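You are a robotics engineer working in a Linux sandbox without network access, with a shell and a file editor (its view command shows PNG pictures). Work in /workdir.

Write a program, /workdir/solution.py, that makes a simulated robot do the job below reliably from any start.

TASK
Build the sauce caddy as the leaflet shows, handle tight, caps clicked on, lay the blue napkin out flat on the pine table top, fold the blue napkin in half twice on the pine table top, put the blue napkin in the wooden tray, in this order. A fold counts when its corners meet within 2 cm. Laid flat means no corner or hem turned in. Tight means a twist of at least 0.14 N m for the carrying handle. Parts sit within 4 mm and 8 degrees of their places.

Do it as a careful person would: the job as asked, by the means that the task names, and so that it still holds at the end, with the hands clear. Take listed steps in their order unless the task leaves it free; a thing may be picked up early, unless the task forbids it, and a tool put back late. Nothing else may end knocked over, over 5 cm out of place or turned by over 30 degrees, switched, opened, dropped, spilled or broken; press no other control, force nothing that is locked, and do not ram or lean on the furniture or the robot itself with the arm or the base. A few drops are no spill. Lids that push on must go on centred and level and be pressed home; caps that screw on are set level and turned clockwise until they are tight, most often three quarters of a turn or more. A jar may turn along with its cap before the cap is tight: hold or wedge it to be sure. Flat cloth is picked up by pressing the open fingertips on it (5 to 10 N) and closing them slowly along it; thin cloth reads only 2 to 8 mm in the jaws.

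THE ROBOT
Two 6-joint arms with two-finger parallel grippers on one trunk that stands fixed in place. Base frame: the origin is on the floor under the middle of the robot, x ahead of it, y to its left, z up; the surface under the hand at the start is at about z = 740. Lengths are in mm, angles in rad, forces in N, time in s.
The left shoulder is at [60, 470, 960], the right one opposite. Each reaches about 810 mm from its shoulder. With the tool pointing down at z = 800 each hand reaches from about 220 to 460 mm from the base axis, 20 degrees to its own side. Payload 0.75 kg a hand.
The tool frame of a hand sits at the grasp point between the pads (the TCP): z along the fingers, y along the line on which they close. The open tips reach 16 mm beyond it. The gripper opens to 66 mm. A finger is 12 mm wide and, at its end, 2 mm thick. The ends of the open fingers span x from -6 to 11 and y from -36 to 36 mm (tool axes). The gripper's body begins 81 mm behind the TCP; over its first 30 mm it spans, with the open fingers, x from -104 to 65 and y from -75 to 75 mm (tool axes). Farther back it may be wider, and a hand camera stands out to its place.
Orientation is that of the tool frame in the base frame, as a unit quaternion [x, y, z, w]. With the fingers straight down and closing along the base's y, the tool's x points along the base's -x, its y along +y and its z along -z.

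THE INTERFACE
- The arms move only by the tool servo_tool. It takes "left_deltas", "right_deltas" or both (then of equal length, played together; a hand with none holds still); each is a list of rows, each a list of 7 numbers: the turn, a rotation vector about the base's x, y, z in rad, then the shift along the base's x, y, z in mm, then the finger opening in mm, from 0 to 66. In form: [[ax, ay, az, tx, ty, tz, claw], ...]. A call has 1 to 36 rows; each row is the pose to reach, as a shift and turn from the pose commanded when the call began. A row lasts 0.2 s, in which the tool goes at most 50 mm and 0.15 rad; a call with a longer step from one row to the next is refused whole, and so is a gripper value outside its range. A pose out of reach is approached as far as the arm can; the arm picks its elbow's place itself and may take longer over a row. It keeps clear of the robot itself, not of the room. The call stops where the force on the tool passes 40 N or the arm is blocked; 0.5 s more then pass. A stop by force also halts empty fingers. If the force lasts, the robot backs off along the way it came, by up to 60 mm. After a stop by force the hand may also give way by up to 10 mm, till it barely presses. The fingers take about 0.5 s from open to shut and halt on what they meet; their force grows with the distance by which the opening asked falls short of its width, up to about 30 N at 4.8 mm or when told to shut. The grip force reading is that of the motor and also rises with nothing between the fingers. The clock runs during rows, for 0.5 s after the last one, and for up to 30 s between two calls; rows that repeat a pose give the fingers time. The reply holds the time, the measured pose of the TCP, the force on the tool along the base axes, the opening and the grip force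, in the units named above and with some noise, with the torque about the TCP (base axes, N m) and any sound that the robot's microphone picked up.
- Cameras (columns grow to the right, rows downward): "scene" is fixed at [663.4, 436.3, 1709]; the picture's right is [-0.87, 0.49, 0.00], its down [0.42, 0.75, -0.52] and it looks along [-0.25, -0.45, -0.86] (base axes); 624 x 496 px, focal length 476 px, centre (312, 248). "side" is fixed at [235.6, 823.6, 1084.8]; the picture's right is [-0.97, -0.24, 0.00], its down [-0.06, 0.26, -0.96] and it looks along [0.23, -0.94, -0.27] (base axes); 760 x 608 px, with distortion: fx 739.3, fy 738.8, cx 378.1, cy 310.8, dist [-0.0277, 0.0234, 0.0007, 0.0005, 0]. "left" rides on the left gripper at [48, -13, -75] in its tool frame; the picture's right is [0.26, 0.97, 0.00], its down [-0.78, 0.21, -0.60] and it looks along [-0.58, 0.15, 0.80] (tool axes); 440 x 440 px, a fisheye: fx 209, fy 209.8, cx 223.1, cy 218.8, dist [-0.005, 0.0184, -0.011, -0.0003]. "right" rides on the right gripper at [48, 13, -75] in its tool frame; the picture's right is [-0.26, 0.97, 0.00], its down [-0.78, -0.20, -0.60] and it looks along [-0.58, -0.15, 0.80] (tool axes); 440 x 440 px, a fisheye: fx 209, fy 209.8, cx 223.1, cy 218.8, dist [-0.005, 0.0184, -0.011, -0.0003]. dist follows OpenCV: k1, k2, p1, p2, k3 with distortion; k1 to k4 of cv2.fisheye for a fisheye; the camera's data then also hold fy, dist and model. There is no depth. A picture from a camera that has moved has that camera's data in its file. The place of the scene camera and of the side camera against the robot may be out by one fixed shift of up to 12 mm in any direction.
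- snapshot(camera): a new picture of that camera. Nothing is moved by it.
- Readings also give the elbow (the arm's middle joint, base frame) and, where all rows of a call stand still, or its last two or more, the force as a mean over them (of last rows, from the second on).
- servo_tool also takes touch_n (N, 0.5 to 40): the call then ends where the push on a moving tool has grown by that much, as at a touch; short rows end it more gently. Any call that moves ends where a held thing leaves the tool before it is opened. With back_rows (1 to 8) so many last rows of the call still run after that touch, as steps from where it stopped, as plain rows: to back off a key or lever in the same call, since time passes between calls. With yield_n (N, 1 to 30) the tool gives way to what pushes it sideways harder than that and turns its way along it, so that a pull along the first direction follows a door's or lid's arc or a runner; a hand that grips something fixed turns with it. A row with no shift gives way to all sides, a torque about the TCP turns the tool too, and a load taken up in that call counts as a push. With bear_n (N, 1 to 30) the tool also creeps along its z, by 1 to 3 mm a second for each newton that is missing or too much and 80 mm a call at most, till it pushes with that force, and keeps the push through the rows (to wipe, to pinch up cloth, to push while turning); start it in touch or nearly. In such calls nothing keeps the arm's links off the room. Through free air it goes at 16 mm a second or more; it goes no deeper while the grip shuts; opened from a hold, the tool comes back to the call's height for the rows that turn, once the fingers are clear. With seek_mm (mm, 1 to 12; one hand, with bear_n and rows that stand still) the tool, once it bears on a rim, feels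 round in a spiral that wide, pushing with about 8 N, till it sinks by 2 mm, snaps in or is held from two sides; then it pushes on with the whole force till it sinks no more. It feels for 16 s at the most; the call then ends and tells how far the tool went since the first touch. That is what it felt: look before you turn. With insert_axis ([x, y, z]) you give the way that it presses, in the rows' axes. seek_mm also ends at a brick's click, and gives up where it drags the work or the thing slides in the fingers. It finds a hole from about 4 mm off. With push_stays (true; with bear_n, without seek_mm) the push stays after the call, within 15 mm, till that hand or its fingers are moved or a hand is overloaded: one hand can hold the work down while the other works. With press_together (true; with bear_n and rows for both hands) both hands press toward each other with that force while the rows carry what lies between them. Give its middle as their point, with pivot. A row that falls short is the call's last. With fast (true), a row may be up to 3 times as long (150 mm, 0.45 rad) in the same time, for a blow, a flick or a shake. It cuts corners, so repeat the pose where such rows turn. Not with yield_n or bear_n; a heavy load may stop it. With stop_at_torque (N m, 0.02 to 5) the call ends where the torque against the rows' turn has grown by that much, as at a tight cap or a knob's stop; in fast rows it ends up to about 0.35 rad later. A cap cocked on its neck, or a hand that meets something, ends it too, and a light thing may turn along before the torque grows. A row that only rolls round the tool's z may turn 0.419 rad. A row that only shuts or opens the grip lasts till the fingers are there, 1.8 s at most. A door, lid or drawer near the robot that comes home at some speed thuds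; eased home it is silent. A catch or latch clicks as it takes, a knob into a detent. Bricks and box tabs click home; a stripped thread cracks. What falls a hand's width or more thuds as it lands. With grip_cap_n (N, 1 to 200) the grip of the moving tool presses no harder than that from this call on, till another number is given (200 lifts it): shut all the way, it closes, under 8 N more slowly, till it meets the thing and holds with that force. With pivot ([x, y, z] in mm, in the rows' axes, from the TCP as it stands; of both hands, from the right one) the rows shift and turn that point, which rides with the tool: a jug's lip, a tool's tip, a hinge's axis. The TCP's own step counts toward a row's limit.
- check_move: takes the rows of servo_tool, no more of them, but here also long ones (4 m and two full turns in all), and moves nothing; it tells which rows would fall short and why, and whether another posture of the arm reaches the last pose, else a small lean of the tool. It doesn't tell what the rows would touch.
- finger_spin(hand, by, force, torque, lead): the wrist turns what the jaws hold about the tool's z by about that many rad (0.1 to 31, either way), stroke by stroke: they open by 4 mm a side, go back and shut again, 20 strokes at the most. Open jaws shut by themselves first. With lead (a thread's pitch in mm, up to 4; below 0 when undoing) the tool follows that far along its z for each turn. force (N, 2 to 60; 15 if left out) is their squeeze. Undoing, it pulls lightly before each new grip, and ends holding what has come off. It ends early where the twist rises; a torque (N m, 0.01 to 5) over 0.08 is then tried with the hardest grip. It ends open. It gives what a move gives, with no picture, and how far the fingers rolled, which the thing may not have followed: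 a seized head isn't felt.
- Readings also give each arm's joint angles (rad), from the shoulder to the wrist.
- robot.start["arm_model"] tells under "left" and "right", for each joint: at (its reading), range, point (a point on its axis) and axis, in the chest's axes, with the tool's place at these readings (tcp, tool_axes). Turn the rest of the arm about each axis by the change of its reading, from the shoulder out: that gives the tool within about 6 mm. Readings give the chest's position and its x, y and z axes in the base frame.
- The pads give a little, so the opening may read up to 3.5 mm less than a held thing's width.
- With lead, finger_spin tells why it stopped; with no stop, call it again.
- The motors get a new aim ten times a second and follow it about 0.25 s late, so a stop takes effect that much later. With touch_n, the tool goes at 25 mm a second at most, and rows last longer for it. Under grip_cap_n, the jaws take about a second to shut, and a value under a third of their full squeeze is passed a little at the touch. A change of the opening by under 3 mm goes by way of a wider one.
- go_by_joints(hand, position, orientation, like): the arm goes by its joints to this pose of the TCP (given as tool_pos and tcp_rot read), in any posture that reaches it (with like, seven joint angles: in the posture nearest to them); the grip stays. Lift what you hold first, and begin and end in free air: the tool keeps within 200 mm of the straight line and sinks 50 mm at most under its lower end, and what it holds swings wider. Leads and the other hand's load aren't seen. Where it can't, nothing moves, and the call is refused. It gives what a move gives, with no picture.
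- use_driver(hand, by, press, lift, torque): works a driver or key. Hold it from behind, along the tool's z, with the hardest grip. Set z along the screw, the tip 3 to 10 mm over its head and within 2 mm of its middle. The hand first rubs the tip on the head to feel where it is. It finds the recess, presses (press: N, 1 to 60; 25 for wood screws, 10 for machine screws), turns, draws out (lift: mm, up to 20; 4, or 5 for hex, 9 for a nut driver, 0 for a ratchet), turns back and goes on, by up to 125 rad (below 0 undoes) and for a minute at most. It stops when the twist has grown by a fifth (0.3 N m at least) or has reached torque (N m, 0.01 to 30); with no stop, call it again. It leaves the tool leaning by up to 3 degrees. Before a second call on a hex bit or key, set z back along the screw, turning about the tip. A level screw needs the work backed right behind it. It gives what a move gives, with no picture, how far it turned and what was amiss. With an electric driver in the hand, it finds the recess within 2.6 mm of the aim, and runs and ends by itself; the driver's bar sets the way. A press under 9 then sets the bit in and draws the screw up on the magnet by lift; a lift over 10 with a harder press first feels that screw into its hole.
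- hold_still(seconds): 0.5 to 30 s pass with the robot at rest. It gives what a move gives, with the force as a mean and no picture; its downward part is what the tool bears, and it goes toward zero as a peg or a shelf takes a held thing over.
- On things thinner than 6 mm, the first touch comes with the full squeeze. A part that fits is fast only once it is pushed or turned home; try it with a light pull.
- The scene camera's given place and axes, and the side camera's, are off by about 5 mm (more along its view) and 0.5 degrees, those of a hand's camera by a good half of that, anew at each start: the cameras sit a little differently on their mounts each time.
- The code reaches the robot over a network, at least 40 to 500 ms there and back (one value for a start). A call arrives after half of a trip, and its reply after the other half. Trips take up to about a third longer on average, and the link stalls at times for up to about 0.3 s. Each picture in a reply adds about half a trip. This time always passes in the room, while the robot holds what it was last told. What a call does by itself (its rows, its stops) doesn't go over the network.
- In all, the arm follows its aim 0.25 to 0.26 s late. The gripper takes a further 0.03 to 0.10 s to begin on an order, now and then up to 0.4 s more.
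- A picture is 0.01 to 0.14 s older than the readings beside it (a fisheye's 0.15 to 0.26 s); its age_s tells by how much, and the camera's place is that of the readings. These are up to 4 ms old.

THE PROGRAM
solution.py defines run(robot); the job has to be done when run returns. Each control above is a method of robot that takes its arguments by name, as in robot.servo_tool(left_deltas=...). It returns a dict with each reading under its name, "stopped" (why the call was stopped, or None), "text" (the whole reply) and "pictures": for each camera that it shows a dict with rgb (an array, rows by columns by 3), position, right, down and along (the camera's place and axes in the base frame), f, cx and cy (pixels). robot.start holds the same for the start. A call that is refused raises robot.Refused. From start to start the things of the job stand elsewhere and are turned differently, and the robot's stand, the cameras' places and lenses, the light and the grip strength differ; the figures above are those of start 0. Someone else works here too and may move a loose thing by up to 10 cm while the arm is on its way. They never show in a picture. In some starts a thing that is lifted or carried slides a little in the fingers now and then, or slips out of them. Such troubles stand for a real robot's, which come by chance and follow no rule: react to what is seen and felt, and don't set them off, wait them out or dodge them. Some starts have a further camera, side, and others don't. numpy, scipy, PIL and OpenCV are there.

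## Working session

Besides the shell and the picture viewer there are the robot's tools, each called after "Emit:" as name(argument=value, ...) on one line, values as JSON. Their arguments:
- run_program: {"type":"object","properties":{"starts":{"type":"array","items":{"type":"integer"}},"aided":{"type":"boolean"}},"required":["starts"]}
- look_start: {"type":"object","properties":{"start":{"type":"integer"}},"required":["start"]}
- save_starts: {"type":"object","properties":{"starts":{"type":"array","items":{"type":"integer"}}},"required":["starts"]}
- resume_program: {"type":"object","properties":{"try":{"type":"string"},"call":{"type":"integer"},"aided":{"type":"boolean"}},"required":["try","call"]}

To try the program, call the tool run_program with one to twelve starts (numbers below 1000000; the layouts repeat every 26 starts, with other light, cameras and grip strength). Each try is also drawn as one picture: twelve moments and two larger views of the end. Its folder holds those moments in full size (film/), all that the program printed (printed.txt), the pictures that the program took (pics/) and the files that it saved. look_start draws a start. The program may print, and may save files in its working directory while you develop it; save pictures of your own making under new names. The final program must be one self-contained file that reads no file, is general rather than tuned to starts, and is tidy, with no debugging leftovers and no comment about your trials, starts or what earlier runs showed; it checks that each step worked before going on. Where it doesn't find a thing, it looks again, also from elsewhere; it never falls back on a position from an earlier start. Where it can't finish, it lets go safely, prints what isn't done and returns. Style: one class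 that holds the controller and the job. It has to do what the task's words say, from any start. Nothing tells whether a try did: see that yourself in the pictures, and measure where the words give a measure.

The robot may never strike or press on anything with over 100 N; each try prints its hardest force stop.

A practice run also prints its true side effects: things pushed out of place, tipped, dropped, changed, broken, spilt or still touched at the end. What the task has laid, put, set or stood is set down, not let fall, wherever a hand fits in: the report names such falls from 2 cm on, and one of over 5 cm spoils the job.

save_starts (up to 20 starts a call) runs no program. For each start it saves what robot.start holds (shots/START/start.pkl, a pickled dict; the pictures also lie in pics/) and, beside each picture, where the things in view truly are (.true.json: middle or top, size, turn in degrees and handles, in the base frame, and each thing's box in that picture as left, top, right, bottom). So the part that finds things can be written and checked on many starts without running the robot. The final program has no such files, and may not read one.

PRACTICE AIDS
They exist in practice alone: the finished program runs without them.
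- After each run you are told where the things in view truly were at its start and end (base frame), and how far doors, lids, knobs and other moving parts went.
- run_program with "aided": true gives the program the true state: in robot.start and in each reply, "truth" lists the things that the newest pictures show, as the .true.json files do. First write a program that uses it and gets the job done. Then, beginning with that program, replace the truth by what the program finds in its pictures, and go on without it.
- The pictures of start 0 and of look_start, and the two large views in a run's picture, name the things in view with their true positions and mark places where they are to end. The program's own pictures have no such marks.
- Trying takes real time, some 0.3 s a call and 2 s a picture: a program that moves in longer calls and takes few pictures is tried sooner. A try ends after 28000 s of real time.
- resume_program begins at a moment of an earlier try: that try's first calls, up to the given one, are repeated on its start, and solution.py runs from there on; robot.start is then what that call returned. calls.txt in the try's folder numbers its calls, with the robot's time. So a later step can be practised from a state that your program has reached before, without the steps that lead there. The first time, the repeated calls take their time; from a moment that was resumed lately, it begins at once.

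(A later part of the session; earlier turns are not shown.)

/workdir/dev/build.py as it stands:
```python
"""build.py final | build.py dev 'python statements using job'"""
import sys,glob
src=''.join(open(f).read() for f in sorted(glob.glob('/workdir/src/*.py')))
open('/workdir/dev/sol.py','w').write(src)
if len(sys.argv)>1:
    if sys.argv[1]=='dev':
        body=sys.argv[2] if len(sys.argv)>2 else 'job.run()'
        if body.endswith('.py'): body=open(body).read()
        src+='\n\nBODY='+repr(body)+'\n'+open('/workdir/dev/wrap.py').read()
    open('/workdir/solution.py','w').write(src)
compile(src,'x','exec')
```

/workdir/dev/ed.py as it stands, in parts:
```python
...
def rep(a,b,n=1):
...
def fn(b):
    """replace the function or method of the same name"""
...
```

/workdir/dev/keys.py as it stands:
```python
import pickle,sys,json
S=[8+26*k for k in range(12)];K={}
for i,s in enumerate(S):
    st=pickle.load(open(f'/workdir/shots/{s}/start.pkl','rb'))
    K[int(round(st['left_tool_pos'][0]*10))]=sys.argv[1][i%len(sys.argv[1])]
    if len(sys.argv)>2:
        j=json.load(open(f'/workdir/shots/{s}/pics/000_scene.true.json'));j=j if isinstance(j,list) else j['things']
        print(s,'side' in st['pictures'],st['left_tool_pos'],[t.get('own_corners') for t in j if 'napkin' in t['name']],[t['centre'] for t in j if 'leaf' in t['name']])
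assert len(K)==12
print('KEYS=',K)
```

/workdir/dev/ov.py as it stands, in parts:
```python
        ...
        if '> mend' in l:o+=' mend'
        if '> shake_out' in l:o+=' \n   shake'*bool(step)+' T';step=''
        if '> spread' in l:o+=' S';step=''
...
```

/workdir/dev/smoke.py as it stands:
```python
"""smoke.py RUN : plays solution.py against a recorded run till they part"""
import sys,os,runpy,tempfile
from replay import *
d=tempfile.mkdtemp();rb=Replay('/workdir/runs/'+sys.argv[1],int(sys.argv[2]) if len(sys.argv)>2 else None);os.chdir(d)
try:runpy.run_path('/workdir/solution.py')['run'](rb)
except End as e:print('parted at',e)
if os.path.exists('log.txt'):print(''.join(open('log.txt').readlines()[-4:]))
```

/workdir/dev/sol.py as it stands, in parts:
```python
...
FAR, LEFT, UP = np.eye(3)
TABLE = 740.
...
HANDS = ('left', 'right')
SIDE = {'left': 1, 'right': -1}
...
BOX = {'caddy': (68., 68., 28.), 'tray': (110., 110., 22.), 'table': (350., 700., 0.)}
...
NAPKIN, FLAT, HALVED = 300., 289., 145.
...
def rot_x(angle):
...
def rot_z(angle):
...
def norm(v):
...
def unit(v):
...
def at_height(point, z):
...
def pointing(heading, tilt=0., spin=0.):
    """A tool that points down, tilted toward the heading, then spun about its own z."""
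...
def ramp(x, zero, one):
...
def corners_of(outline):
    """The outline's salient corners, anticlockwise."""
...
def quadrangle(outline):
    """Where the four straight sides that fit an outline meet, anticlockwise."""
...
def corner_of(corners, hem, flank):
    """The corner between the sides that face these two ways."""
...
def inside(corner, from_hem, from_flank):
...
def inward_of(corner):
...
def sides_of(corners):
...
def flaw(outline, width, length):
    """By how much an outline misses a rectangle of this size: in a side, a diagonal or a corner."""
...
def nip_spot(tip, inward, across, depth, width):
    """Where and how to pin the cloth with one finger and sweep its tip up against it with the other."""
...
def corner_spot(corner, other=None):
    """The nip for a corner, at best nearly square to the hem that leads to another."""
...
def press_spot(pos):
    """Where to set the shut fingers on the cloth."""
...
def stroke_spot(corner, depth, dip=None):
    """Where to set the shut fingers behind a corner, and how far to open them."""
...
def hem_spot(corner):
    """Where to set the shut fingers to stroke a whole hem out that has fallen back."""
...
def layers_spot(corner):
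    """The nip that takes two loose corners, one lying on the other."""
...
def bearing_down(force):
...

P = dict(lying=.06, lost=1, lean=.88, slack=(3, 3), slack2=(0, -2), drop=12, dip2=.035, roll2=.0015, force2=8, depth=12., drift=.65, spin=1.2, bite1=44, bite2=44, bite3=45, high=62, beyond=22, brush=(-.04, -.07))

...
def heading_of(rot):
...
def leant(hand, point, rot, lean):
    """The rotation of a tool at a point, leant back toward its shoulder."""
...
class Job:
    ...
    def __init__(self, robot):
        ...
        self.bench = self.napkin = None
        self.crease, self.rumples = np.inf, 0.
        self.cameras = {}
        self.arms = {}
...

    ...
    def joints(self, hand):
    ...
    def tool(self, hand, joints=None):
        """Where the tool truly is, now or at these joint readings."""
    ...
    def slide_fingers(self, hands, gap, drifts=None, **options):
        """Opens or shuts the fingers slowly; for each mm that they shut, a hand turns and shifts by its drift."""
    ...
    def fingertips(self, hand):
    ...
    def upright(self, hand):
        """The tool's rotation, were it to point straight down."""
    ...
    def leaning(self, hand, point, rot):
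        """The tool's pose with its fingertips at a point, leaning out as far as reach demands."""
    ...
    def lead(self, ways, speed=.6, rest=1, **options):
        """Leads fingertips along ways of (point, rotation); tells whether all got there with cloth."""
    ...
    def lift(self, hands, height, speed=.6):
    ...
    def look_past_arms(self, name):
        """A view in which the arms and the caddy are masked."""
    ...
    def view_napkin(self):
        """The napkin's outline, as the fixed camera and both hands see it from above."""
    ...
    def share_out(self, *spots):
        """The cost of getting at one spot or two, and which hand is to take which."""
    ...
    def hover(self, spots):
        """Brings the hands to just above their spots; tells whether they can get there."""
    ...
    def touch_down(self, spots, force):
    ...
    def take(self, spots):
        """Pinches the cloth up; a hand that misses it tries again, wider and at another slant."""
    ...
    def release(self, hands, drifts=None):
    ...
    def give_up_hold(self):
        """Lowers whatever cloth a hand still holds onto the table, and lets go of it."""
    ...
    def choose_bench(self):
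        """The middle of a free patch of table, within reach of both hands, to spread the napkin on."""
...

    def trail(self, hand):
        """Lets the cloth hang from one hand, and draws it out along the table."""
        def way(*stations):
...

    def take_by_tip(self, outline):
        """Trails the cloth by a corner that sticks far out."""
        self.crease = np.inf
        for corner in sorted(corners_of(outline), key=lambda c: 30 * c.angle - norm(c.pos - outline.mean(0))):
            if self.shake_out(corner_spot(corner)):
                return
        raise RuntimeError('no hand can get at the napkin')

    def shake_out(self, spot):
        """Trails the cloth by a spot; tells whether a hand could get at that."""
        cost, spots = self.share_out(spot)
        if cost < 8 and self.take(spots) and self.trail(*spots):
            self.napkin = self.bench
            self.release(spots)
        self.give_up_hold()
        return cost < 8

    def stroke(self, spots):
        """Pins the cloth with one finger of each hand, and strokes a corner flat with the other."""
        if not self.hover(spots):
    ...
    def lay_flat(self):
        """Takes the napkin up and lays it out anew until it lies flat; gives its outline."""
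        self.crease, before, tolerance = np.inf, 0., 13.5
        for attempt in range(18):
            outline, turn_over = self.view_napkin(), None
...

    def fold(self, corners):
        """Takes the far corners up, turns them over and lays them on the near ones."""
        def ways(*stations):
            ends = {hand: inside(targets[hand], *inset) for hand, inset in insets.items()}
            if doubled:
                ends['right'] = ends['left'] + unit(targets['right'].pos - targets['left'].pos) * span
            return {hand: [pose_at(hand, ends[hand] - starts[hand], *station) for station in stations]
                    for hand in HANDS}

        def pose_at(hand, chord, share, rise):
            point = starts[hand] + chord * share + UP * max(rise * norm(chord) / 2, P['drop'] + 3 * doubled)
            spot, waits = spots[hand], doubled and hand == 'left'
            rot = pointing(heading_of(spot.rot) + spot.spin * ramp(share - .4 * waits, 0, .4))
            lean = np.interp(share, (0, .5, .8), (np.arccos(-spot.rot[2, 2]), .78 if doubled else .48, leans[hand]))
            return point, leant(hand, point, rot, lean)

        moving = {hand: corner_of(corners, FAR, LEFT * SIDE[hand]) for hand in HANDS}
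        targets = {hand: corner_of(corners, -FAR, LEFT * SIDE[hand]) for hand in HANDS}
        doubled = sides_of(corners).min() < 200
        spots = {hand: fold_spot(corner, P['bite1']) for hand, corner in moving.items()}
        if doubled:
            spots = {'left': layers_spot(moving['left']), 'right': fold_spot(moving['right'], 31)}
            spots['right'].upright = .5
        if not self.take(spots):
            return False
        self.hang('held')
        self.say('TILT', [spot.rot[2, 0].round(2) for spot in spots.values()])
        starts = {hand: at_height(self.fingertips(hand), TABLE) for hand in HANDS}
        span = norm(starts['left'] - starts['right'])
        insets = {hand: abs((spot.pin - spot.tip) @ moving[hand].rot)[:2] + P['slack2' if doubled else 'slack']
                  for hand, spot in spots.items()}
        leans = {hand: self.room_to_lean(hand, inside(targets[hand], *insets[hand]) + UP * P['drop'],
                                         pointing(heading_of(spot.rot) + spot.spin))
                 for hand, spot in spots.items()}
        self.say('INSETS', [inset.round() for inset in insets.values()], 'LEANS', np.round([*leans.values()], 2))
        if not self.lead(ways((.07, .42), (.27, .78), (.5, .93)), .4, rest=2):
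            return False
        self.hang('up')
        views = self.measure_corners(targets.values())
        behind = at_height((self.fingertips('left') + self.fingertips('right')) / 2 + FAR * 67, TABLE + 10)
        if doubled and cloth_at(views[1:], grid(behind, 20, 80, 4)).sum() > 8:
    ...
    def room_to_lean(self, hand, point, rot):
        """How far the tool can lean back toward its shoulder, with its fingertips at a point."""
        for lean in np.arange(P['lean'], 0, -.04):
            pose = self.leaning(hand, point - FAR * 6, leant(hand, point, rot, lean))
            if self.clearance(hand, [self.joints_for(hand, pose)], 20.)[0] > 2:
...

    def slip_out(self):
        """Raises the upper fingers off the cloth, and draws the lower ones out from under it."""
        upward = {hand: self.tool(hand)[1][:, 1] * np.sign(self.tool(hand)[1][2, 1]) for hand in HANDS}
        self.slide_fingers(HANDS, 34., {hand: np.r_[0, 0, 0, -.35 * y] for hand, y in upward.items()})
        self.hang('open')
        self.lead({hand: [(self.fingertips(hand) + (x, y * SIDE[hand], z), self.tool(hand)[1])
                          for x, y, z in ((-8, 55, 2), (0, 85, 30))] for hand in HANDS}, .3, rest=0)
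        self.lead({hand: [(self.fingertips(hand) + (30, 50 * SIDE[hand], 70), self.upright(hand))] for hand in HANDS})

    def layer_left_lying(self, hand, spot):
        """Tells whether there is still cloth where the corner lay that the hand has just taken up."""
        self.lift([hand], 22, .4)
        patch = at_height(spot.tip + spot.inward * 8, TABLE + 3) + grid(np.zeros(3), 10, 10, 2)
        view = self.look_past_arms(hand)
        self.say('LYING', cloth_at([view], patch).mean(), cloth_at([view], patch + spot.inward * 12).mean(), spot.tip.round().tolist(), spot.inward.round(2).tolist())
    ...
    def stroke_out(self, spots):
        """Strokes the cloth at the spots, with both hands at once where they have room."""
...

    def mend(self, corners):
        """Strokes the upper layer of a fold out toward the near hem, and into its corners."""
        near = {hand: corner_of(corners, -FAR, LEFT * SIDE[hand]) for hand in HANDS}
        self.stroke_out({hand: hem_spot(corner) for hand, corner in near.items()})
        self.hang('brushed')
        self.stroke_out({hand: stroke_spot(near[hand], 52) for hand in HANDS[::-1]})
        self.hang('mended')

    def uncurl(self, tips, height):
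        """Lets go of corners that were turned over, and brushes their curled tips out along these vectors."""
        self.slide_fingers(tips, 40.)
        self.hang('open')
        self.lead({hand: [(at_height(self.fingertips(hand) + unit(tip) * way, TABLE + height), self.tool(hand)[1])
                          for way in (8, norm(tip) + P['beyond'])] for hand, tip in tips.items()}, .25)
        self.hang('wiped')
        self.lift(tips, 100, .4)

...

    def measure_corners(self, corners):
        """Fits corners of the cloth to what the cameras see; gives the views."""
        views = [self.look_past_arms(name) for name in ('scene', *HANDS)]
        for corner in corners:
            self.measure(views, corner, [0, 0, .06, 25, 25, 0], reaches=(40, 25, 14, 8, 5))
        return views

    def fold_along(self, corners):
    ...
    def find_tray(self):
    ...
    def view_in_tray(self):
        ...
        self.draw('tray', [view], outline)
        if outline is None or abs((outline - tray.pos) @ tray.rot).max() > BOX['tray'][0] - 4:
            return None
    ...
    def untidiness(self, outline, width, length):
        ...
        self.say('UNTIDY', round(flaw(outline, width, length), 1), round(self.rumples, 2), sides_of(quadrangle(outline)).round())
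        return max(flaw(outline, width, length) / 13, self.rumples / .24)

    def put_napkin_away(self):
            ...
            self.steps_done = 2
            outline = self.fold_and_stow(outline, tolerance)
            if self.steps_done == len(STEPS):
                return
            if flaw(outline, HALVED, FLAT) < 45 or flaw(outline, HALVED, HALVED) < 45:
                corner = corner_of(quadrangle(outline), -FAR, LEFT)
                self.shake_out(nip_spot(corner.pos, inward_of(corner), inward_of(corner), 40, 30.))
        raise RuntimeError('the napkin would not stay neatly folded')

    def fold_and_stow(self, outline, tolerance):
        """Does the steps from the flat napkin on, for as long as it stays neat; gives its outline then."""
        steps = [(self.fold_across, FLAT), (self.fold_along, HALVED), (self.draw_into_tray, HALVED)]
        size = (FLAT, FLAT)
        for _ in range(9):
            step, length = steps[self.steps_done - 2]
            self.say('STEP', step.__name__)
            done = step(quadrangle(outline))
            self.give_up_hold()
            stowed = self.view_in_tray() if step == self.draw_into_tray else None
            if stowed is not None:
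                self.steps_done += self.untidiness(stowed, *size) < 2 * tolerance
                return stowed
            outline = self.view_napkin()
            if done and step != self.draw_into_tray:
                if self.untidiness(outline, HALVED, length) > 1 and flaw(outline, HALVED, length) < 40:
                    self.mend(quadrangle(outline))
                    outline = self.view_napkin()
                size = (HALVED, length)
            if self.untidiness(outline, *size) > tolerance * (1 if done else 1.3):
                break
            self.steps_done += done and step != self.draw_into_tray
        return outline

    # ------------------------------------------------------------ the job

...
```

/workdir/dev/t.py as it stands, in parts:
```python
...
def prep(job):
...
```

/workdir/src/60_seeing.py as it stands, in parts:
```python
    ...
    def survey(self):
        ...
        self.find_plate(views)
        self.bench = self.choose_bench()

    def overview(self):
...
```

```bash
cd /workdir/dev; cat > e1.py <<'E'
from ed import *
fn('''
    def fold(self, corners):
        """Takes the far corners up, turns them over and lays them on the near ones."""
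        def ways(*stations):
            ends = {hand: inside(targets[hand], *inset) for hand, inset in insets.items()}
            if doubled:
                ends['right'] = ends['left'] + unit(targets['right'].pos - targets['left'].pos) * span
            return {hand: [pose_at(hand, ends[hand] - starts[hand], *station) for station in stations]
                    for hand in HANDS}

        def pose_at(hand, chord, share, rise):
            point = starts[hand] + chord * share + UP * max(rise * norm(chord) / 2, P['drop'])
            spot, waits = spots[hand], doubled and hand == 'left'
            rot = pointing(heading_of(spot.rot) + spot.spin * ramp(share - .4 * waits, 0, .4))
            outward = np.interp(share, (0, .1, .55, .7), (0, .75, .75, 0)) * (not doubled)
            back = np.interp(share, (0, .5, .7, .9),
                             (np.arccos(-spot.rot[2, 2]), *((.78, .8) if doubled else (.15, .48)), leans[hand]))
            return point, leant(hand, point, rot_x(-outward * SIDE[hand]) @ rot, back)

        moving = {hand: corner_of(corners, FAR, LEFT * SIDE[hand]) for hand in HANDS}
        targets = {hand: corner_of(corners, -FAR, LEFT * SIDE[hand]) for hand in HANDS}
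        doubled = sides_of(corners).min() < 200
        spots = {hand: fold_spot(corner, P['bite1'], P['skew']) for hand, corner in moving.items()}
        if doubled:
            spots = {'left': layers_spot(moving['left']), 'right': fold_spot(moving['right'], 31)}
            spots['right'].upright = .5
        if not self.take(spots):
            return False
        self.hang('held')
        self.say('TILT', [spot.rot[2, 0].round(2) for spot in spots.values()])
        starts = {hand: at_height(self.fingertips(hand), TABLE) for hand in HANDS}
        span = norm(starts['left'] - starts['right'])
        insets = {hand: abs((spot.pin - spot.tip) @ moving[hand].rot)[:2] + P['slack2' if doubled else 'slack']
                  for hand, spot in spots.items()}
        leans = dict.fromkeys(HANDS, 0.)
        if not self.lead(ways((.07, .42), (.27, .78), (.5, .93)), .4):
            return False
        self.hang('up')
        if not self.lead(ways((.6, .92), (.7, .85)), .4, rest=2):
            return False
        self.hang('over')
        self.say('MISS', [self.joints(hand)[3:].round(2) for hand in HANDS])
        self.measure_corners(targets.values())
        leans = {hand: self.room_to_lean(hand, *way[0]) for hand, way in ways((1, 0)).items()}
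        self.say('INSETS', [inset.round() for inset in insets.values()], 'LEANS', np.round([*leans.values()], 2))
        self.lead(ways((.8, .72), (.88, .56), (.95, .34), (1, 0)), .3, rest=2)
        for _ in range(3):
            high = [hand for hand in HANDS if self.fingertips(hand)[2] > TABLE + P['drop'] + 9]
            leans.update({hand: leans[hand] - .12 for hand in high})
            if self.lead(ways((1, 0)), .3) and not high:
                break
        else:
            return False
        self.say('MISS', [(self.fingertips(hand) - way[0][0]).round(1) for hand, way in ways((1, 0)).items()], [self.joints(hand)[3:].round(2) for hand in HANDS])
        self.hang('down')
        self.slip_out()
        self.hang('wiped')
        self.stroke_corners(targets, doubled)
        self.hang('off')
        self.napkin, self.crease = corners.mean(0) - FAR * HALVED / 2, corners[:, 0].mean()
        return True
''')
rep("pose = self.leaning(hand, point - FAR * 6,","pose = self.leaning(hand, point - FAR * 14,")
fn('''
    def mend(self, corners):
        """Strokes the upper layer of a fold out toward the near hem, and into its corners."""
        near = {hand: corner_of(corners, -FAR, LEFT * SIDE[hand]) for hand in HANDS}
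        self.stroke_out({hand: hem_spot(near[hand]) for hand in HANDS[::-1]})
        self.hang('brushed')
        self.stroke_corners(near, sides_of(corners).max() < 200)
        self.hang('mended')

    def stroke_corners(self, corners, doubled):
        """Strokes out the corners of a fold that have loose tips."""
        if doubled:
            self.stroke_out({'left': stroke_spot(corners['left'], 52, -.07)})
        else:
            self.stroke_out({hand: stroke_spot(corner, 52, -.04) for hand, corner in corners.items()})
''')
fn('''
    def measure_corners(self, corners):
        """Fits corners of the cloth to what the cameras see."""
        views = [self.look_past_arms(name) for name in ('scene', *HANDS)]
        for corner in corners:
            self.measure(views, corner, [0, 0, .06, 25, 25, 0], reaches=(40, 25, 14, 8, 5))
''')
fn('''
def fold_spot(corner, bite, skew=0.):
    """The nip that takes a corner, this far along its diagonal, to turn it over."""
    inward = inward_of(corner)
    spot = nip_spot(corner.pos, inward, rot_z(corner.side * skew) @ inward, (bite - 6) / 2, bite + 6.)
    spot.dip, spot.roll, spot.spin = .025, .001, -corner.side * (P['spin'] + skew)
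    return spot
''')
span("P = dict(",None,"P = dict(lying=.06, lean=.88, slack=(1, -2), slack2=(-6, -8), drop=15, dip2=.035, roll2=.0015, force2=10, depth=12., drift=.65, spin=1.2, bite1=32, skew=0., bite2=44, bite3=45, high=62, beyond=22)\n\n\n")
rep("self.rumples / .24)","self.rumples / .14)")
span("            if flaw(outline, HALVED, FLAT) < 45 or","        raise RuntimeError('the napkin would not stay","")
rep("            outline = self.fold_and_stow(outline, tolerance)\n","            self.fold_and_stow(outline, tolerance)\n")
fn('''
    def fold_and_stow(self, outline, tolerance):
        """Does the steps from the flat napkin on, for as long as it stays neat."""
        steps = [(self.fold_across, FLAT), (self.fold_along, HALVED), (self.draw_into_tray, HALVED)]
        size = (FLAT, FLAT)
        for _ in range(9):
            step, length = steps[self.steps_done - 2]
            self.say('STEP', step.__name__)
            done = step(quadrangle(outline))
            self.give_up_hold()
            stowed = self.view_in_tray() if step == self.draw_into_tray else None
            if stowed is not None:
                self.steps_done += self.untidiness(stowed, *size) < 2.5 * tolerance
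                return
            outline = self.view_napkin()
            if done and step != self.draw_into_tray:
                size = (HALVED, length)
                for _ in range(2):
                    if self.untidiness(outline, *size) > 1 and flaw(outline, *size) < 45:
                        self.mend(quadrangle(outline))
                        outline = self.view_napkin()
            if self.untidiness(outline, *size) > tolerance * (1 if done else 1.3):
                return
            self.steps_done += done and step != self.draw_into_tray
''')
rep("> BOX['tray'][0] - 4:","> BOX['tray'][0] + 6:")
rep("        self.crease, before, tolerance = np.inf, 0., 13.5\n","        before, tolerance = 0., 13.5\n")
rep("""            self.bench = self.choose_bench()
            share""","""            if self.choose_bench()[1] > 80 and outline[:, 1].min() > self.things['tray'].pos[1]:
                self.shift_tray()
            self.bench = self.choose_bench()
            share""")
rep('''    def trail(self, hand):''','''    def shift_tray(self):
        """Slides the tray off to the right, under the fingertips, to clear the middle of the table."""
        tray = self.things['tray']
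        spots, place = {'right': press_spot(tray.pos)}, np.array([430, -400, tray.pos[2]])
        if self.hover(spots):
            self.touch_down(spots, 6)
            self.lead({'right': [(self.fingertips('right') + place - tray.pos, self.tool('right')[1])]},
                      .4, **bearing_down(6))
            self.lift(spots, 80)
            tray.pos = place
            self.find_tray()

    def trail(self, hand):''')
fn('''
    def take_by_tip(self, outline):
        """Trails the cloth by a corner that sticks far out, at best not the one that was held last."""
        def rank(corner):
            return (30 * corner.angle - norm(corner.pos - outline.mean(0))
                    + 100 * (norm(corner.pos - self.last_hold) < 50))

        self.crease = np.inf
        for corner in sorted(corners_of(outline), key=rank):
            cost, spots = self.share_out(corner_spot(corner))
            if cost < 8:
                break
        else:
            raise RuntimeError('no hand can get at the napkin')
        self.last_hold = corner.pos
        if self.take(spots) and self.trail(*spots):
            self.napkin, self.last_hold = self.bench, self.fingertips(*spots)
            self.release(spots)
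''')
span("    def shake_out(self, spot):","    def stroke(self, spots):","")
rep("        self.crease, self.rumples = np.inf, 0.\n","        self.crease, self.rumples, self.last_hold = np.inf, 0., np.zeros(3)\n")
E
python3 e1.py; python3 build.py; cat traced.txt | tr '\n' ' '; sed -i "s/'> shake_out'/'> take_by_tip'/" ov.py; grep -n "def recheck" -A22 ../src/60_seeing.py; grep -n "def locate" -A25 ../src/60_seeing.py; cat q.py; timeout 250 python3 q3.py
```

```text
route way_up examine pick set_down look_at fit lower locate seated pinch spread trail hover fold take_by_tip give_up_hold make_room free_hands swivel take  smooth_hem  mend shake_out 260:    def recheck(self, views, thing):
261-        """Measures a thing on the table anew, even if it was moved; tells whether it is seen."""
262-        pos, rot = thing.pos, thing.rot
263-        fits = [(.4, pos, rot), (self.measure(views, thing, on_table(thing)) + .1, thing.pos, thing.rot)]
264-        if fits[1][0] < .6 and not thing.fall:
265-            thing.pos = None
266-            score, (thing.pos, turned) = self.scan([self.isolate(view, thing) for view in views],
267-                                                   thing, pos, 130)
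268-            thing.rot = least_turned(turned, rot)
269-            if score > .25:
270-                fits.append((self.measure(views, thing, on_table(thing)), thing.pos, thing.rot))
271-        share, thing.pos, thing.rot = max(fits, key=lambda fit: fit[0])
272-        self.follow_up()
273-        return share > .4
274-
275-    def find_heap(self, views):
276-        """The space that the napkin fills, as points."""
277-        table = self.things['table']
278-        points = np.vstack([grid(table.pos + UP * z, *BOX['table'][:2], 10) for z in range(2, 70, 12)])
279-        blue, seen = np.zeros((2, len(points)))
280-        for view in views:
281-            pixels = project(view, points)
282-            visible = sample(view.real, pixels)
171:    def locate(self, thing):
172-        """Searches the whole table for a thing that is not where it was."""
173-        views, rot = self.overview(), thing.rot if thing.kind in BOX else np.eye(3)
174-        for again in (True, False):
175-            thing.pos, thing.fall = None, 0.
176-            score, (thing.pos, turned) = self.scan([self.isolate(view, thing) for view in views], thing)
177-            thing.rot = least_turned(turned, rot)
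178-            if score > .12:
179-                close = self.look_at(thing.pos, grid(thing.pos + UP * 290, 180, 180, 90))
180-                if thing.kind in BOX:
181-                    if self.recheck(close or views, thing):
182-                        return
183-                elif self.examine(close or views, thing, 130) > .25:
184-                    middle = hull_points(thing).mean(0)
185-                    close += self.look_at(middle, middle + np.vstack([ring(120, 160, 12), ring(170, 230, 12)]))
186-                    if self.examine(close or views, thing, 60) > .35:
187-                        return
188-            if again:
189-                views = self.overview() + self.sweep()
190-        thing.pos = None
191-        raise RuntimeError(f'the {thing.name} is not to be found')
192-
193-    def examine(self, views, thing, radius):
194-        """Finds out whether a part stands or has fallen over, and just where; gives how sure that is."""
195-        near, thing.pos = at_height(hull_points(thing).mean(0), TABLE), None
196-        masked, fits = [self.isolate(view, thing) for view in views], []
from replay import *
# dry run of the new steps with a kinematic fake robot
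class Fake:
    class Refused(Exception):pass
    def __init__(s,j):s.j=j;s.n=0;s.pic={}
    def servo_tool(s,**k):
        r={'text':'','stopped':None,'t':s.j.reading['t']+1};s.n+=1
        for h in HANDS:
            if h+'_deltas' in k:
                row=np.array(k[h+'_deltas'][-1]);p,R=s.j.read_pose(h);p=p+row[3:6];R=turn(row[:3])@R
                if k.get('insert_axis')==[0,0,-1]:p[2]-=s.j.fingertips(h)[2]+row[5]-741
                q=inverse(h,p,R,s.j.joints(h)[3])
                if not within_limits(q):print('LIMIT',h,q.round(2),p.round())
                r.update({h+'_tool_pos':p,h+'_tcp_rot':Rotation.from_matrix(R).as_quat(),h+'_finger_gap':max(row[6],2.),h+'_joint angles':[q[0],q[1],0,*q[2:]],h+'_moment':[0,0,0]})
        return r
def fake(run,n):
    j=at(run,n);j.robot=Fake(j);j.logfile='/dev/null';j.aim=lambda s:True;j.measure_corners=lambda c:1.;j.find_tray=lambda:0
    j.hang=lambda t:print(t,j.fingertips('left').round(),j.fingertips('right').round(),j.tool('left')[1][:,2].round(2),j.tool('right')[1][:,2].round(2),'apart',j.apart({h:[j.joints(h)] for h in HANDS}).round(),'clear',[int(j.clearance(h,[j.joints(h)],5.)[0]) for h in HANDS],[j.joints(h)[3:] for h in HANDS])
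    return j
box=lambda x0,x1,y0,y1:np.array([[x0,y0,742],[x1,y0,742],[x1,y1,742],[x0,y1,742.]])
if __name__=='__main__':
    j=fake('079_start8',168);print(j.fold_across(box(275,565,-165,125)))
    j=fake('079_start8',220);j.swivel(box(300,445,-220,70));j=fake('079_start8',233);print(j.fold_along(box(275,565,-92,52)))
    for p in ((380,-355),(613,-305),(500,-500),(377,-480)):
        j=fake('079_start8',262);j.things['tray'].pos=np.array([*p,740.]);print(j.carry_to_tray(box(345,480,-85,60)))
      apart 120 clear [107, 119] q4 [np.float64(0.5), np.float64(0.5)]
      apart 120 clear [74, 75] q4 [np.float64(0.0), np.float64(0.0)]
      apart 106 clear [28, 29] q4 [np.float64(0.1), np.float64(0.0)]
held [535.  99. 765.] [ 543. -140.  778.] [ 0.17 -0.26 -0.95] [ 0.09  0.16 -0.98] apart 106.0 clear [53, 67] [array([ 0.12,  0.85, -0.24]), array([ 0.04,  1.07, -0.25])]
TILT [np.float64(-0.3), np.float64(-0.15)]
      apart 106 clear [51, 66] q4 [np.float64(1.3), np.float64(1.2)]
up [411. 105. 841.] [ 412. -144.  845.] [ 0.1  -0.74 -0.67] [ 0.11  0.73 -0.68] apart 224.0 clear [86, 97] [array([ 1.34,  0.63, -2.59]), array([ 1.28,  0.65, -2.66])]
      apart 103 clear [86, 97] q4 [np.float64(1.3), np.float64(1.3)]
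over [369.  98. 834.] [ 367. -143.  840.] [ 0.29 -0.35 -0.89] [ 0.31  0.33 -0.89] apart 97.0 clear [108, 108] [array([-0.03,  0.4 , -1.08]), array([-0.07,  0.36, -1.14])]
MISS [array([-0.03,  0.4 , -1.08]), array([-0.07,  0.36, -1.14])]
INSETS [array([26., 23.]), array([22., 19.])] LEANS [0.8  0.72]
      apart 97 clear [14, 14] q4 [np.float64(0.1), np.float64(0.1)]
      apart 182 clear [9, 11] q4 [np.float64(0.0), np.float64(0.0)]
MISS [array([ 5.7, -8. , 12.8]), array([3.4, 3.8, 7. ])] [array([-0.  , -0.49, -1.  ]), array([-0.03, -0.44, -1.07])]
down [302.  94. 768.] [ 296. -142.  762.] [ 0.4  -0.62 -0.67] [ 0.39  0.55 -0.74] apart 175.0 clear [24, 19] [array([-0.  , -0.49, -1.  ]), array([-0.03, -0.44, -1.07])]
open [310.  92. 775.] [ 304. -139.  769.] [ 0.4  -0.62 -0.67] [ 0.39  0.55 -0.74] apart 171.0 clear [35, 30] [array([-0.04, -0.45, -0.99]), array([-0.07, -0.4 , -1.05])]
      apart 171 clear [28, 14] q4 [np.float64(0.4), np.float64(0.5)]
      apart 273 clear [25, 22] q4 [np.float64(1.2), np.float64(1.4)]
wiped [340. 234. 864.] [ 335. -279.  863.] [-0.    0.01 -1.  ] [-0.   -0.01 -1.  ] apart 271.0 clear [96, 103] [array([-0.03,  1.02, -1.26]), array([-0.07,  0.96, -1.36])]
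      apart 83 clear [94, 98] q4 [np.float64(0.0), np.float64(0.1)]
      apart 81 clear [65, 75] q4 [np.float64(0.0), np.float64(0.1)]
pinned [306.  92. 741.] [ 307. -129.  741.] [-0.03  0.04 -1.  ] [-0.13  0.08 -0.99] apart 79.0 clear [30, 30] [array([-0.02,  0.92, -1.36]), array([0.15, 0.81, 1.49])]
      apart 128 clear [22, 29] q4 [np.float64(0.0), np.float64(0.2)]
off [281. 116. 831.] [ 281. -156.  826.] [-0.01  0.02 -1.  ] [-0.12  0.08 -0.99] apart 129.0 clear [86, 96] [array([-0.02,  1.03, -1.33]), array([0.12, 0.93, 1.55])]
True
      apart 39 clear [101, 133] q4 [np.float64(0.5), np.float64(0.5)]
      apart 39 clear [68, 66] q4 [np.float64(0.0), np.float64(0.0)]
shut [523. 106. 741.] [533.  24. 741.] [ 0.04 -0.19 -0.98] [ 0.43  0.5  -0.75] apart 12.0 clear [30, 17] [array([ 0.13,  1.04, -0.24]), array([ 0.06,  0.32, -0.07])]
      apart 12 clear [29, 16] q4 [np.float64(0.1), np.float64(0.1)]
lying [524. 106. 789.] [532.  23. 763.] [ 0.05 -0.2  -0.98] [ 0.43  0.5  -0.75] apart 21.0 clear [78, 39] [array([ 0.12,  1.12, -0.22]), array([ 0.05,  0.35, -0.06])]
held [524. 106. 789.] [532.  23. 763.] [ 0.05 -0.2  -0.98] [ 0.43  0.5  -0.75] apart 21.0 clear [78, 39] [array([ 0.12,  1.12, -0.22]), array([ 0.05,  0.35, -0.06])]
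TILT [np.float64(-0.15), np.float64(-0.64)]
      apart 9 clear [76, 38] q4 [np.float64(0.1), np.float64(0.1)]
up [401. 114. 835.] [410.  25. 847.] [ 0.48 -0.5  -0.73] [ 0.44  0.56 -0.7 ] apart 48.0 clear [87, 113] [array([ 0.13, -0.05, -0.43]), array([-0.44,  0.15, -0.66])]
      apart 20 clear [79, 93] q4 [np.float64(0.1), np.float64(0.4)]
over [361. 113. 838.] [361.  31. 841.] [ 0.47 -0.54 -0.69] [ 0.36  0.62 -0.7 ] apart 19.0 clear [78, 92] [array([ 0.15, -0.16, -0.98]), array([ 0.03,  0.08, -1.06])]
MISS [array([ 0.15, -0.16, -0.98]), array([ 0.03,  0.08, -1.06])]
INSETS [array([26., 27.]), array([16., 18.])] LEANS [0.76 0.88]
      apart 19 clear [13, 11] q4 [np.float64(0.1), np.float64(0.0)]
      apart 46 clear [5, -2] q4 [np.float64(0.0), np.float64(0.1)]
MISS [array([ 5.3, -3. , 11.6]), array([ 2.1,  4.1, 13.8])] [array([-0.01, -0.45, -1.01]), array([-0.04, -0.34, -0.88])]
down [296. 112. 767.] [293.  36. 769.] [ 0.39 -0.59 -0.71] [ 0.33  0.71 -0.62] apart 45.0 clear [23, 24] [array([-0.01, -0.45, -1.01]), array([-0.04, -0.34, -0.88])]
open [305. 110. 773.] [302.  38. 776.] [ 0.39 -0.59 -0.71] [ 0.33  0.71 -0.62] apart 41.0 clear [31, 34] [array([-0.04, -0.41, -0.99]), array([-0.09, -0.31, -0.84])]
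      apart 41 clear [23, 26] q4 [np.float64(0.4), np.float64(0.3)]
      apart 107 clear [28, 36] q4 [np.float64(1.1), np.float64(0.7)]
wiped [336. 246. 866.] [ 334. -102.  865.] [-0.    0.01 -1.  ] [-0.   -0.01 -1.  ] apart 105.0 clear [98, 140] [array([-0.03,  1.01, -1.28]), array([-0.06,  1.18, -1.05])]
pinned [301. 108. 741.] [ 283. -600. 1043.] [-0.05  0.06 -1.  ] [ 0.02  0.01 -1.  ] apart 580.0 clear [30, 208] [array([-0.02,  0.92, -1.38]), array([-0.05,  1.55, -0.23])]
off [276. 132. 832.] [ 283. -600. 1043.] [-0.03  0.04 -1.  ] [ 0.02  0.01 -1.  ] apart 543.0 clear [84, 208] [array([-0.02,  1.03, -1.36]), array([-0.05,  1.55, -0.23])]
True
```

```bash
cd /workdir/dev; awk '/HANG wiped/{f=1} /HANG off/{exit} f' ../runs/095_start294/log.txt | cut -c1-330; grep -h "  <" ../runs/095_*/log.txt | sed 's/^[0-9]* t[0-9]* *//; s/[0-9.]\+/N/g' | cut -c1-220 | sort | uniq -c | sort -rn | head -14; grep -n "def ramp" -A4 ../src/*.py
```

```text
209 t440 HANG wiped [[288, -171, 748], [280, -172, 753], [277, 108, 741], [292, 91, 750]] [('10', 9), ('32', 24)] tips [352. 193. 823.] [ 329. -253.  823.] span 446.8 Fy 0.1 1.0 g 33.8 34.0
209 t440 > hover ({left:rec,right:rec})
210 t443   < servo_tool {}  ["right hand out of reach, approached as far as the arm can: row 8 (row 8: the arm can't take that pose from this posture; short by 13.0 mm and 0.122 ra"]
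211 t445   < servo_tool {}  ["right hand out of reach, approached as far as the arm can: row 5 (row 5: the arm can't take that pose from this posture; short by 7.0 mm and 0.035 rad"]
211 t445 = hover False gaps 0.0 0.1
     22 < servo_tool {'touch_n': N} STOP ["stopped in row N (right hand): the force on the tool changed by as much as was asked; the commanded pose now lies on the row's line, as far along as t"]
     13 < servo_tool {'bear_n': N}  ['right hand out of reach, approached as far as the arm can: row N (row N: joint N at its end (N is at the shoulder); short by N mm and N rad)']
      7 < servo_tool {}  ["left hand out of reach, approached as far as the arm can: row N (row N: the arm would meet the robot's body; short by N mm and N rad)"]
      6 < servo_tool {}  ["left hand out of reach, approached as far as the arm can: row N (row N: the arm can't take that pose from this posture; short by N mm and N rad)"]
      6 < servo_tool {'bear_n': N}  ['left hand out of reach, approached as far as the arm can: row N (row N: joint N at its end (N is at the shoulder); short by N mm and N rad)']
      5 < servo_tool {}  ["left hand out of reach, approached as far as the arm can: row N (row N: the arm can't take that pose from this posture; short by N mm and N rad"]
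      4 < servo_tool {}  ["right hand out of reach, approached as far as the arm can: row N (row N: the arm can't take that pose from this posture; short by N mm and N rad"]
      3 < servo_tool {}  ["left hand out of reach, approached as far as the arm can: row N (row N: the arm can't take that pose from this posture; short by N mm and N rad)", "right hand out of reach, approached as far as the arm
      2 < servo_tool {}  ['right hand out of reach, approached as far as the arm can: row N (row N: joint N at its end (N is at the shoulder); short by N mm and N rad)']
      2 < servo_tool {}  ["right hand out of reach, approached as far as the arm can: row N (row N: the arm can't take that pose from this posture; short by N mm and N ra"]
      1 < servo_tool {} STOP ['stopped in row N (right hand): the held thing left the tool']
      1 < servo_tool {} STOP ['stopped in row N (left hand): the held thing left the tool']
      1 < servo_tool {}  ['left hand out of reach, approached as far as the arm can: row N (row N: joint N at its end (N is at the shoulder); short by N mm and N rad)']
      1 < servo_tool {}  ["right hand out of reach, approached as far as the arm can: row N (row N: the arm would meet the robot's body; short by N mm and N rad)"]
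../src/20_vision.py:52:def ramp(x, zero, one):
../src/20_vision.py-53-    return np.clip((x - zero) / (one - zero), 0, 1)
../src/20_vision.py-54-
../src/20_vision.py-55-
../src/20_vision.py-56-def smoothed(rgb):
```

```bash
cd /workdir/dev; cat > e2.py <<'E'
from ed import *
rep("""            rot = pointing(heading_of(spot.rot) + spot.spin * ramp(share - .4 * waits, 0, .4))
            outward = np.interp(share, (0, .1, .55, .7), (0, .75, .75, 0)) * (not doubled)
""","""            outward = np.interp(share, (0, .1, .55, .7), (0, .75, .75, 0)) * (not doubled)
            rot = pointing(heading_of(spot.rot) + spot.spin * ramp(share - .4 * waits, 0, .4) * (1 - .4 * outward))
""")
fn('''
    def slip_out(self):
        """Raises the upper fingers off the cloth, and draws the lower ones out from under it."""
        def way(hand):
            points = self.fingertips(hand) + np.array([(-4, 55, 0), (0, 85, 30), (25, 120, 100)]) * (1, SIDE[hand], 1)
            lean = np.arccos(-self.tool(hand)[1][2, 2])
            return [(point, leant(hand, point, self.upright(hand), lean * share))
                    for point, share in zip(points, (1, 1, 0))]

        upward = {hand: self.tool(hand)[1][:, 1] * np.sign(self.tool(hand)[1][2, 1]) for hand in HANDS}
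        self.slide_fingers(HANDS, 34., {hand: np.r_[0, 0, 0, -.35 * y] for hand, y in upward.items()})
        self.hang('open')
        self.lead({hand: way(hand) for hand in HANDS}, .3)
''')
E
python3 e2.py; python3 build.py; timeout 250 python3 q3.py | cut -c1-200 | grep -A2 -E "^(open|TILT)"
cat > body <<'E'
P.update(dict(A=dict(bite1=31,skew=0.),B=dict(bite1=32,skew=.39))[key])
prep(job);limit(800);job.steps_done=1
job.put_napkin_away();job.say('DONE',job.steps_done)
E
(python3 keys.py AB; cat x2.py body) > t.py; python3 build.py dev t.py; python3 smoke.py 056_start8 | tail -3
```

```text
TILT [np.float64(-0.3), np.float64(-0.15)]
      apart 106 clear [48, 66] q4 [np.float64(1.3), np.float64(1.2)]
up [411. 105. 841.] [ 412. -144.  845.] [ 0.08 -0.74 -0.67] [ 0.09  0.73 -0.68] apart 239.0 clear [84, 95] [array([ 1.31,  0.64, -2.21]), array([ 1.25,  0.67, -2.27])]
--
open [311.  91. 777.] [ 305. -138.  770.] [ 0.4  -0.63 -0.67] [ 0.39  0.55 -0.74] apart 171.0 clear [36, 30] [array([-0.04, -0.45, -0.99]), array([-0.07, -0.4 , -1.05])]
      apart 171 clear [25, 14] q4 [np.float64(0.1), np.float64(0.1)]
wiped [336. 217. 866.] [ 330. -262.  864.] [-0.01  0.02 -1.  ] [-0.   -0.02 -1.  ] apart 235.0 clear [97, 101] [array([-0.04,  1.05, -1.22]), array([-0.07,  0.99, -1.32])]
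--
TILT [np.float64(-0.15), np.float64(-0.64)]
      apart 9 clear [76, 38] q4 [np.float64(0.1), np.float64(0.1)]
up [401. 114. 835.] [410.  25. 847.] [ 0.48 -0.5  -0.73] [ 0.44  0.56 -0.7 ] apart 48.0 clear [87, 113] [array([ 0.13, -0.05, -0.43]), array([-0.44,  0.15, -0.66])]
--
open [305. 110. 773.] [302.  38. 776.] [ 0.39 -0.59 -0.71] [ 0.33  0.71 -0.62] apart 41.0 clear [31, 34] [array([-0.04, -0.41, -0.99]), array([-0.09, -0.31, -0.84])]
      apart 41 clear [23, 26] q4 [np.float64(0.1), np.float64(0.1)]
wiped [331. 231. 867.] [328. -86. 865.] [-0.    0.01 -1.  ] [-0.   -0.02 -1.  ] apart 73.0 clear [98, 136] [array([-0.04,  1.03, -1.24]), array([-0.07,  1.21, -1.02])]
parted at (30, 'servo_tool')
27 t38 VAR A
```

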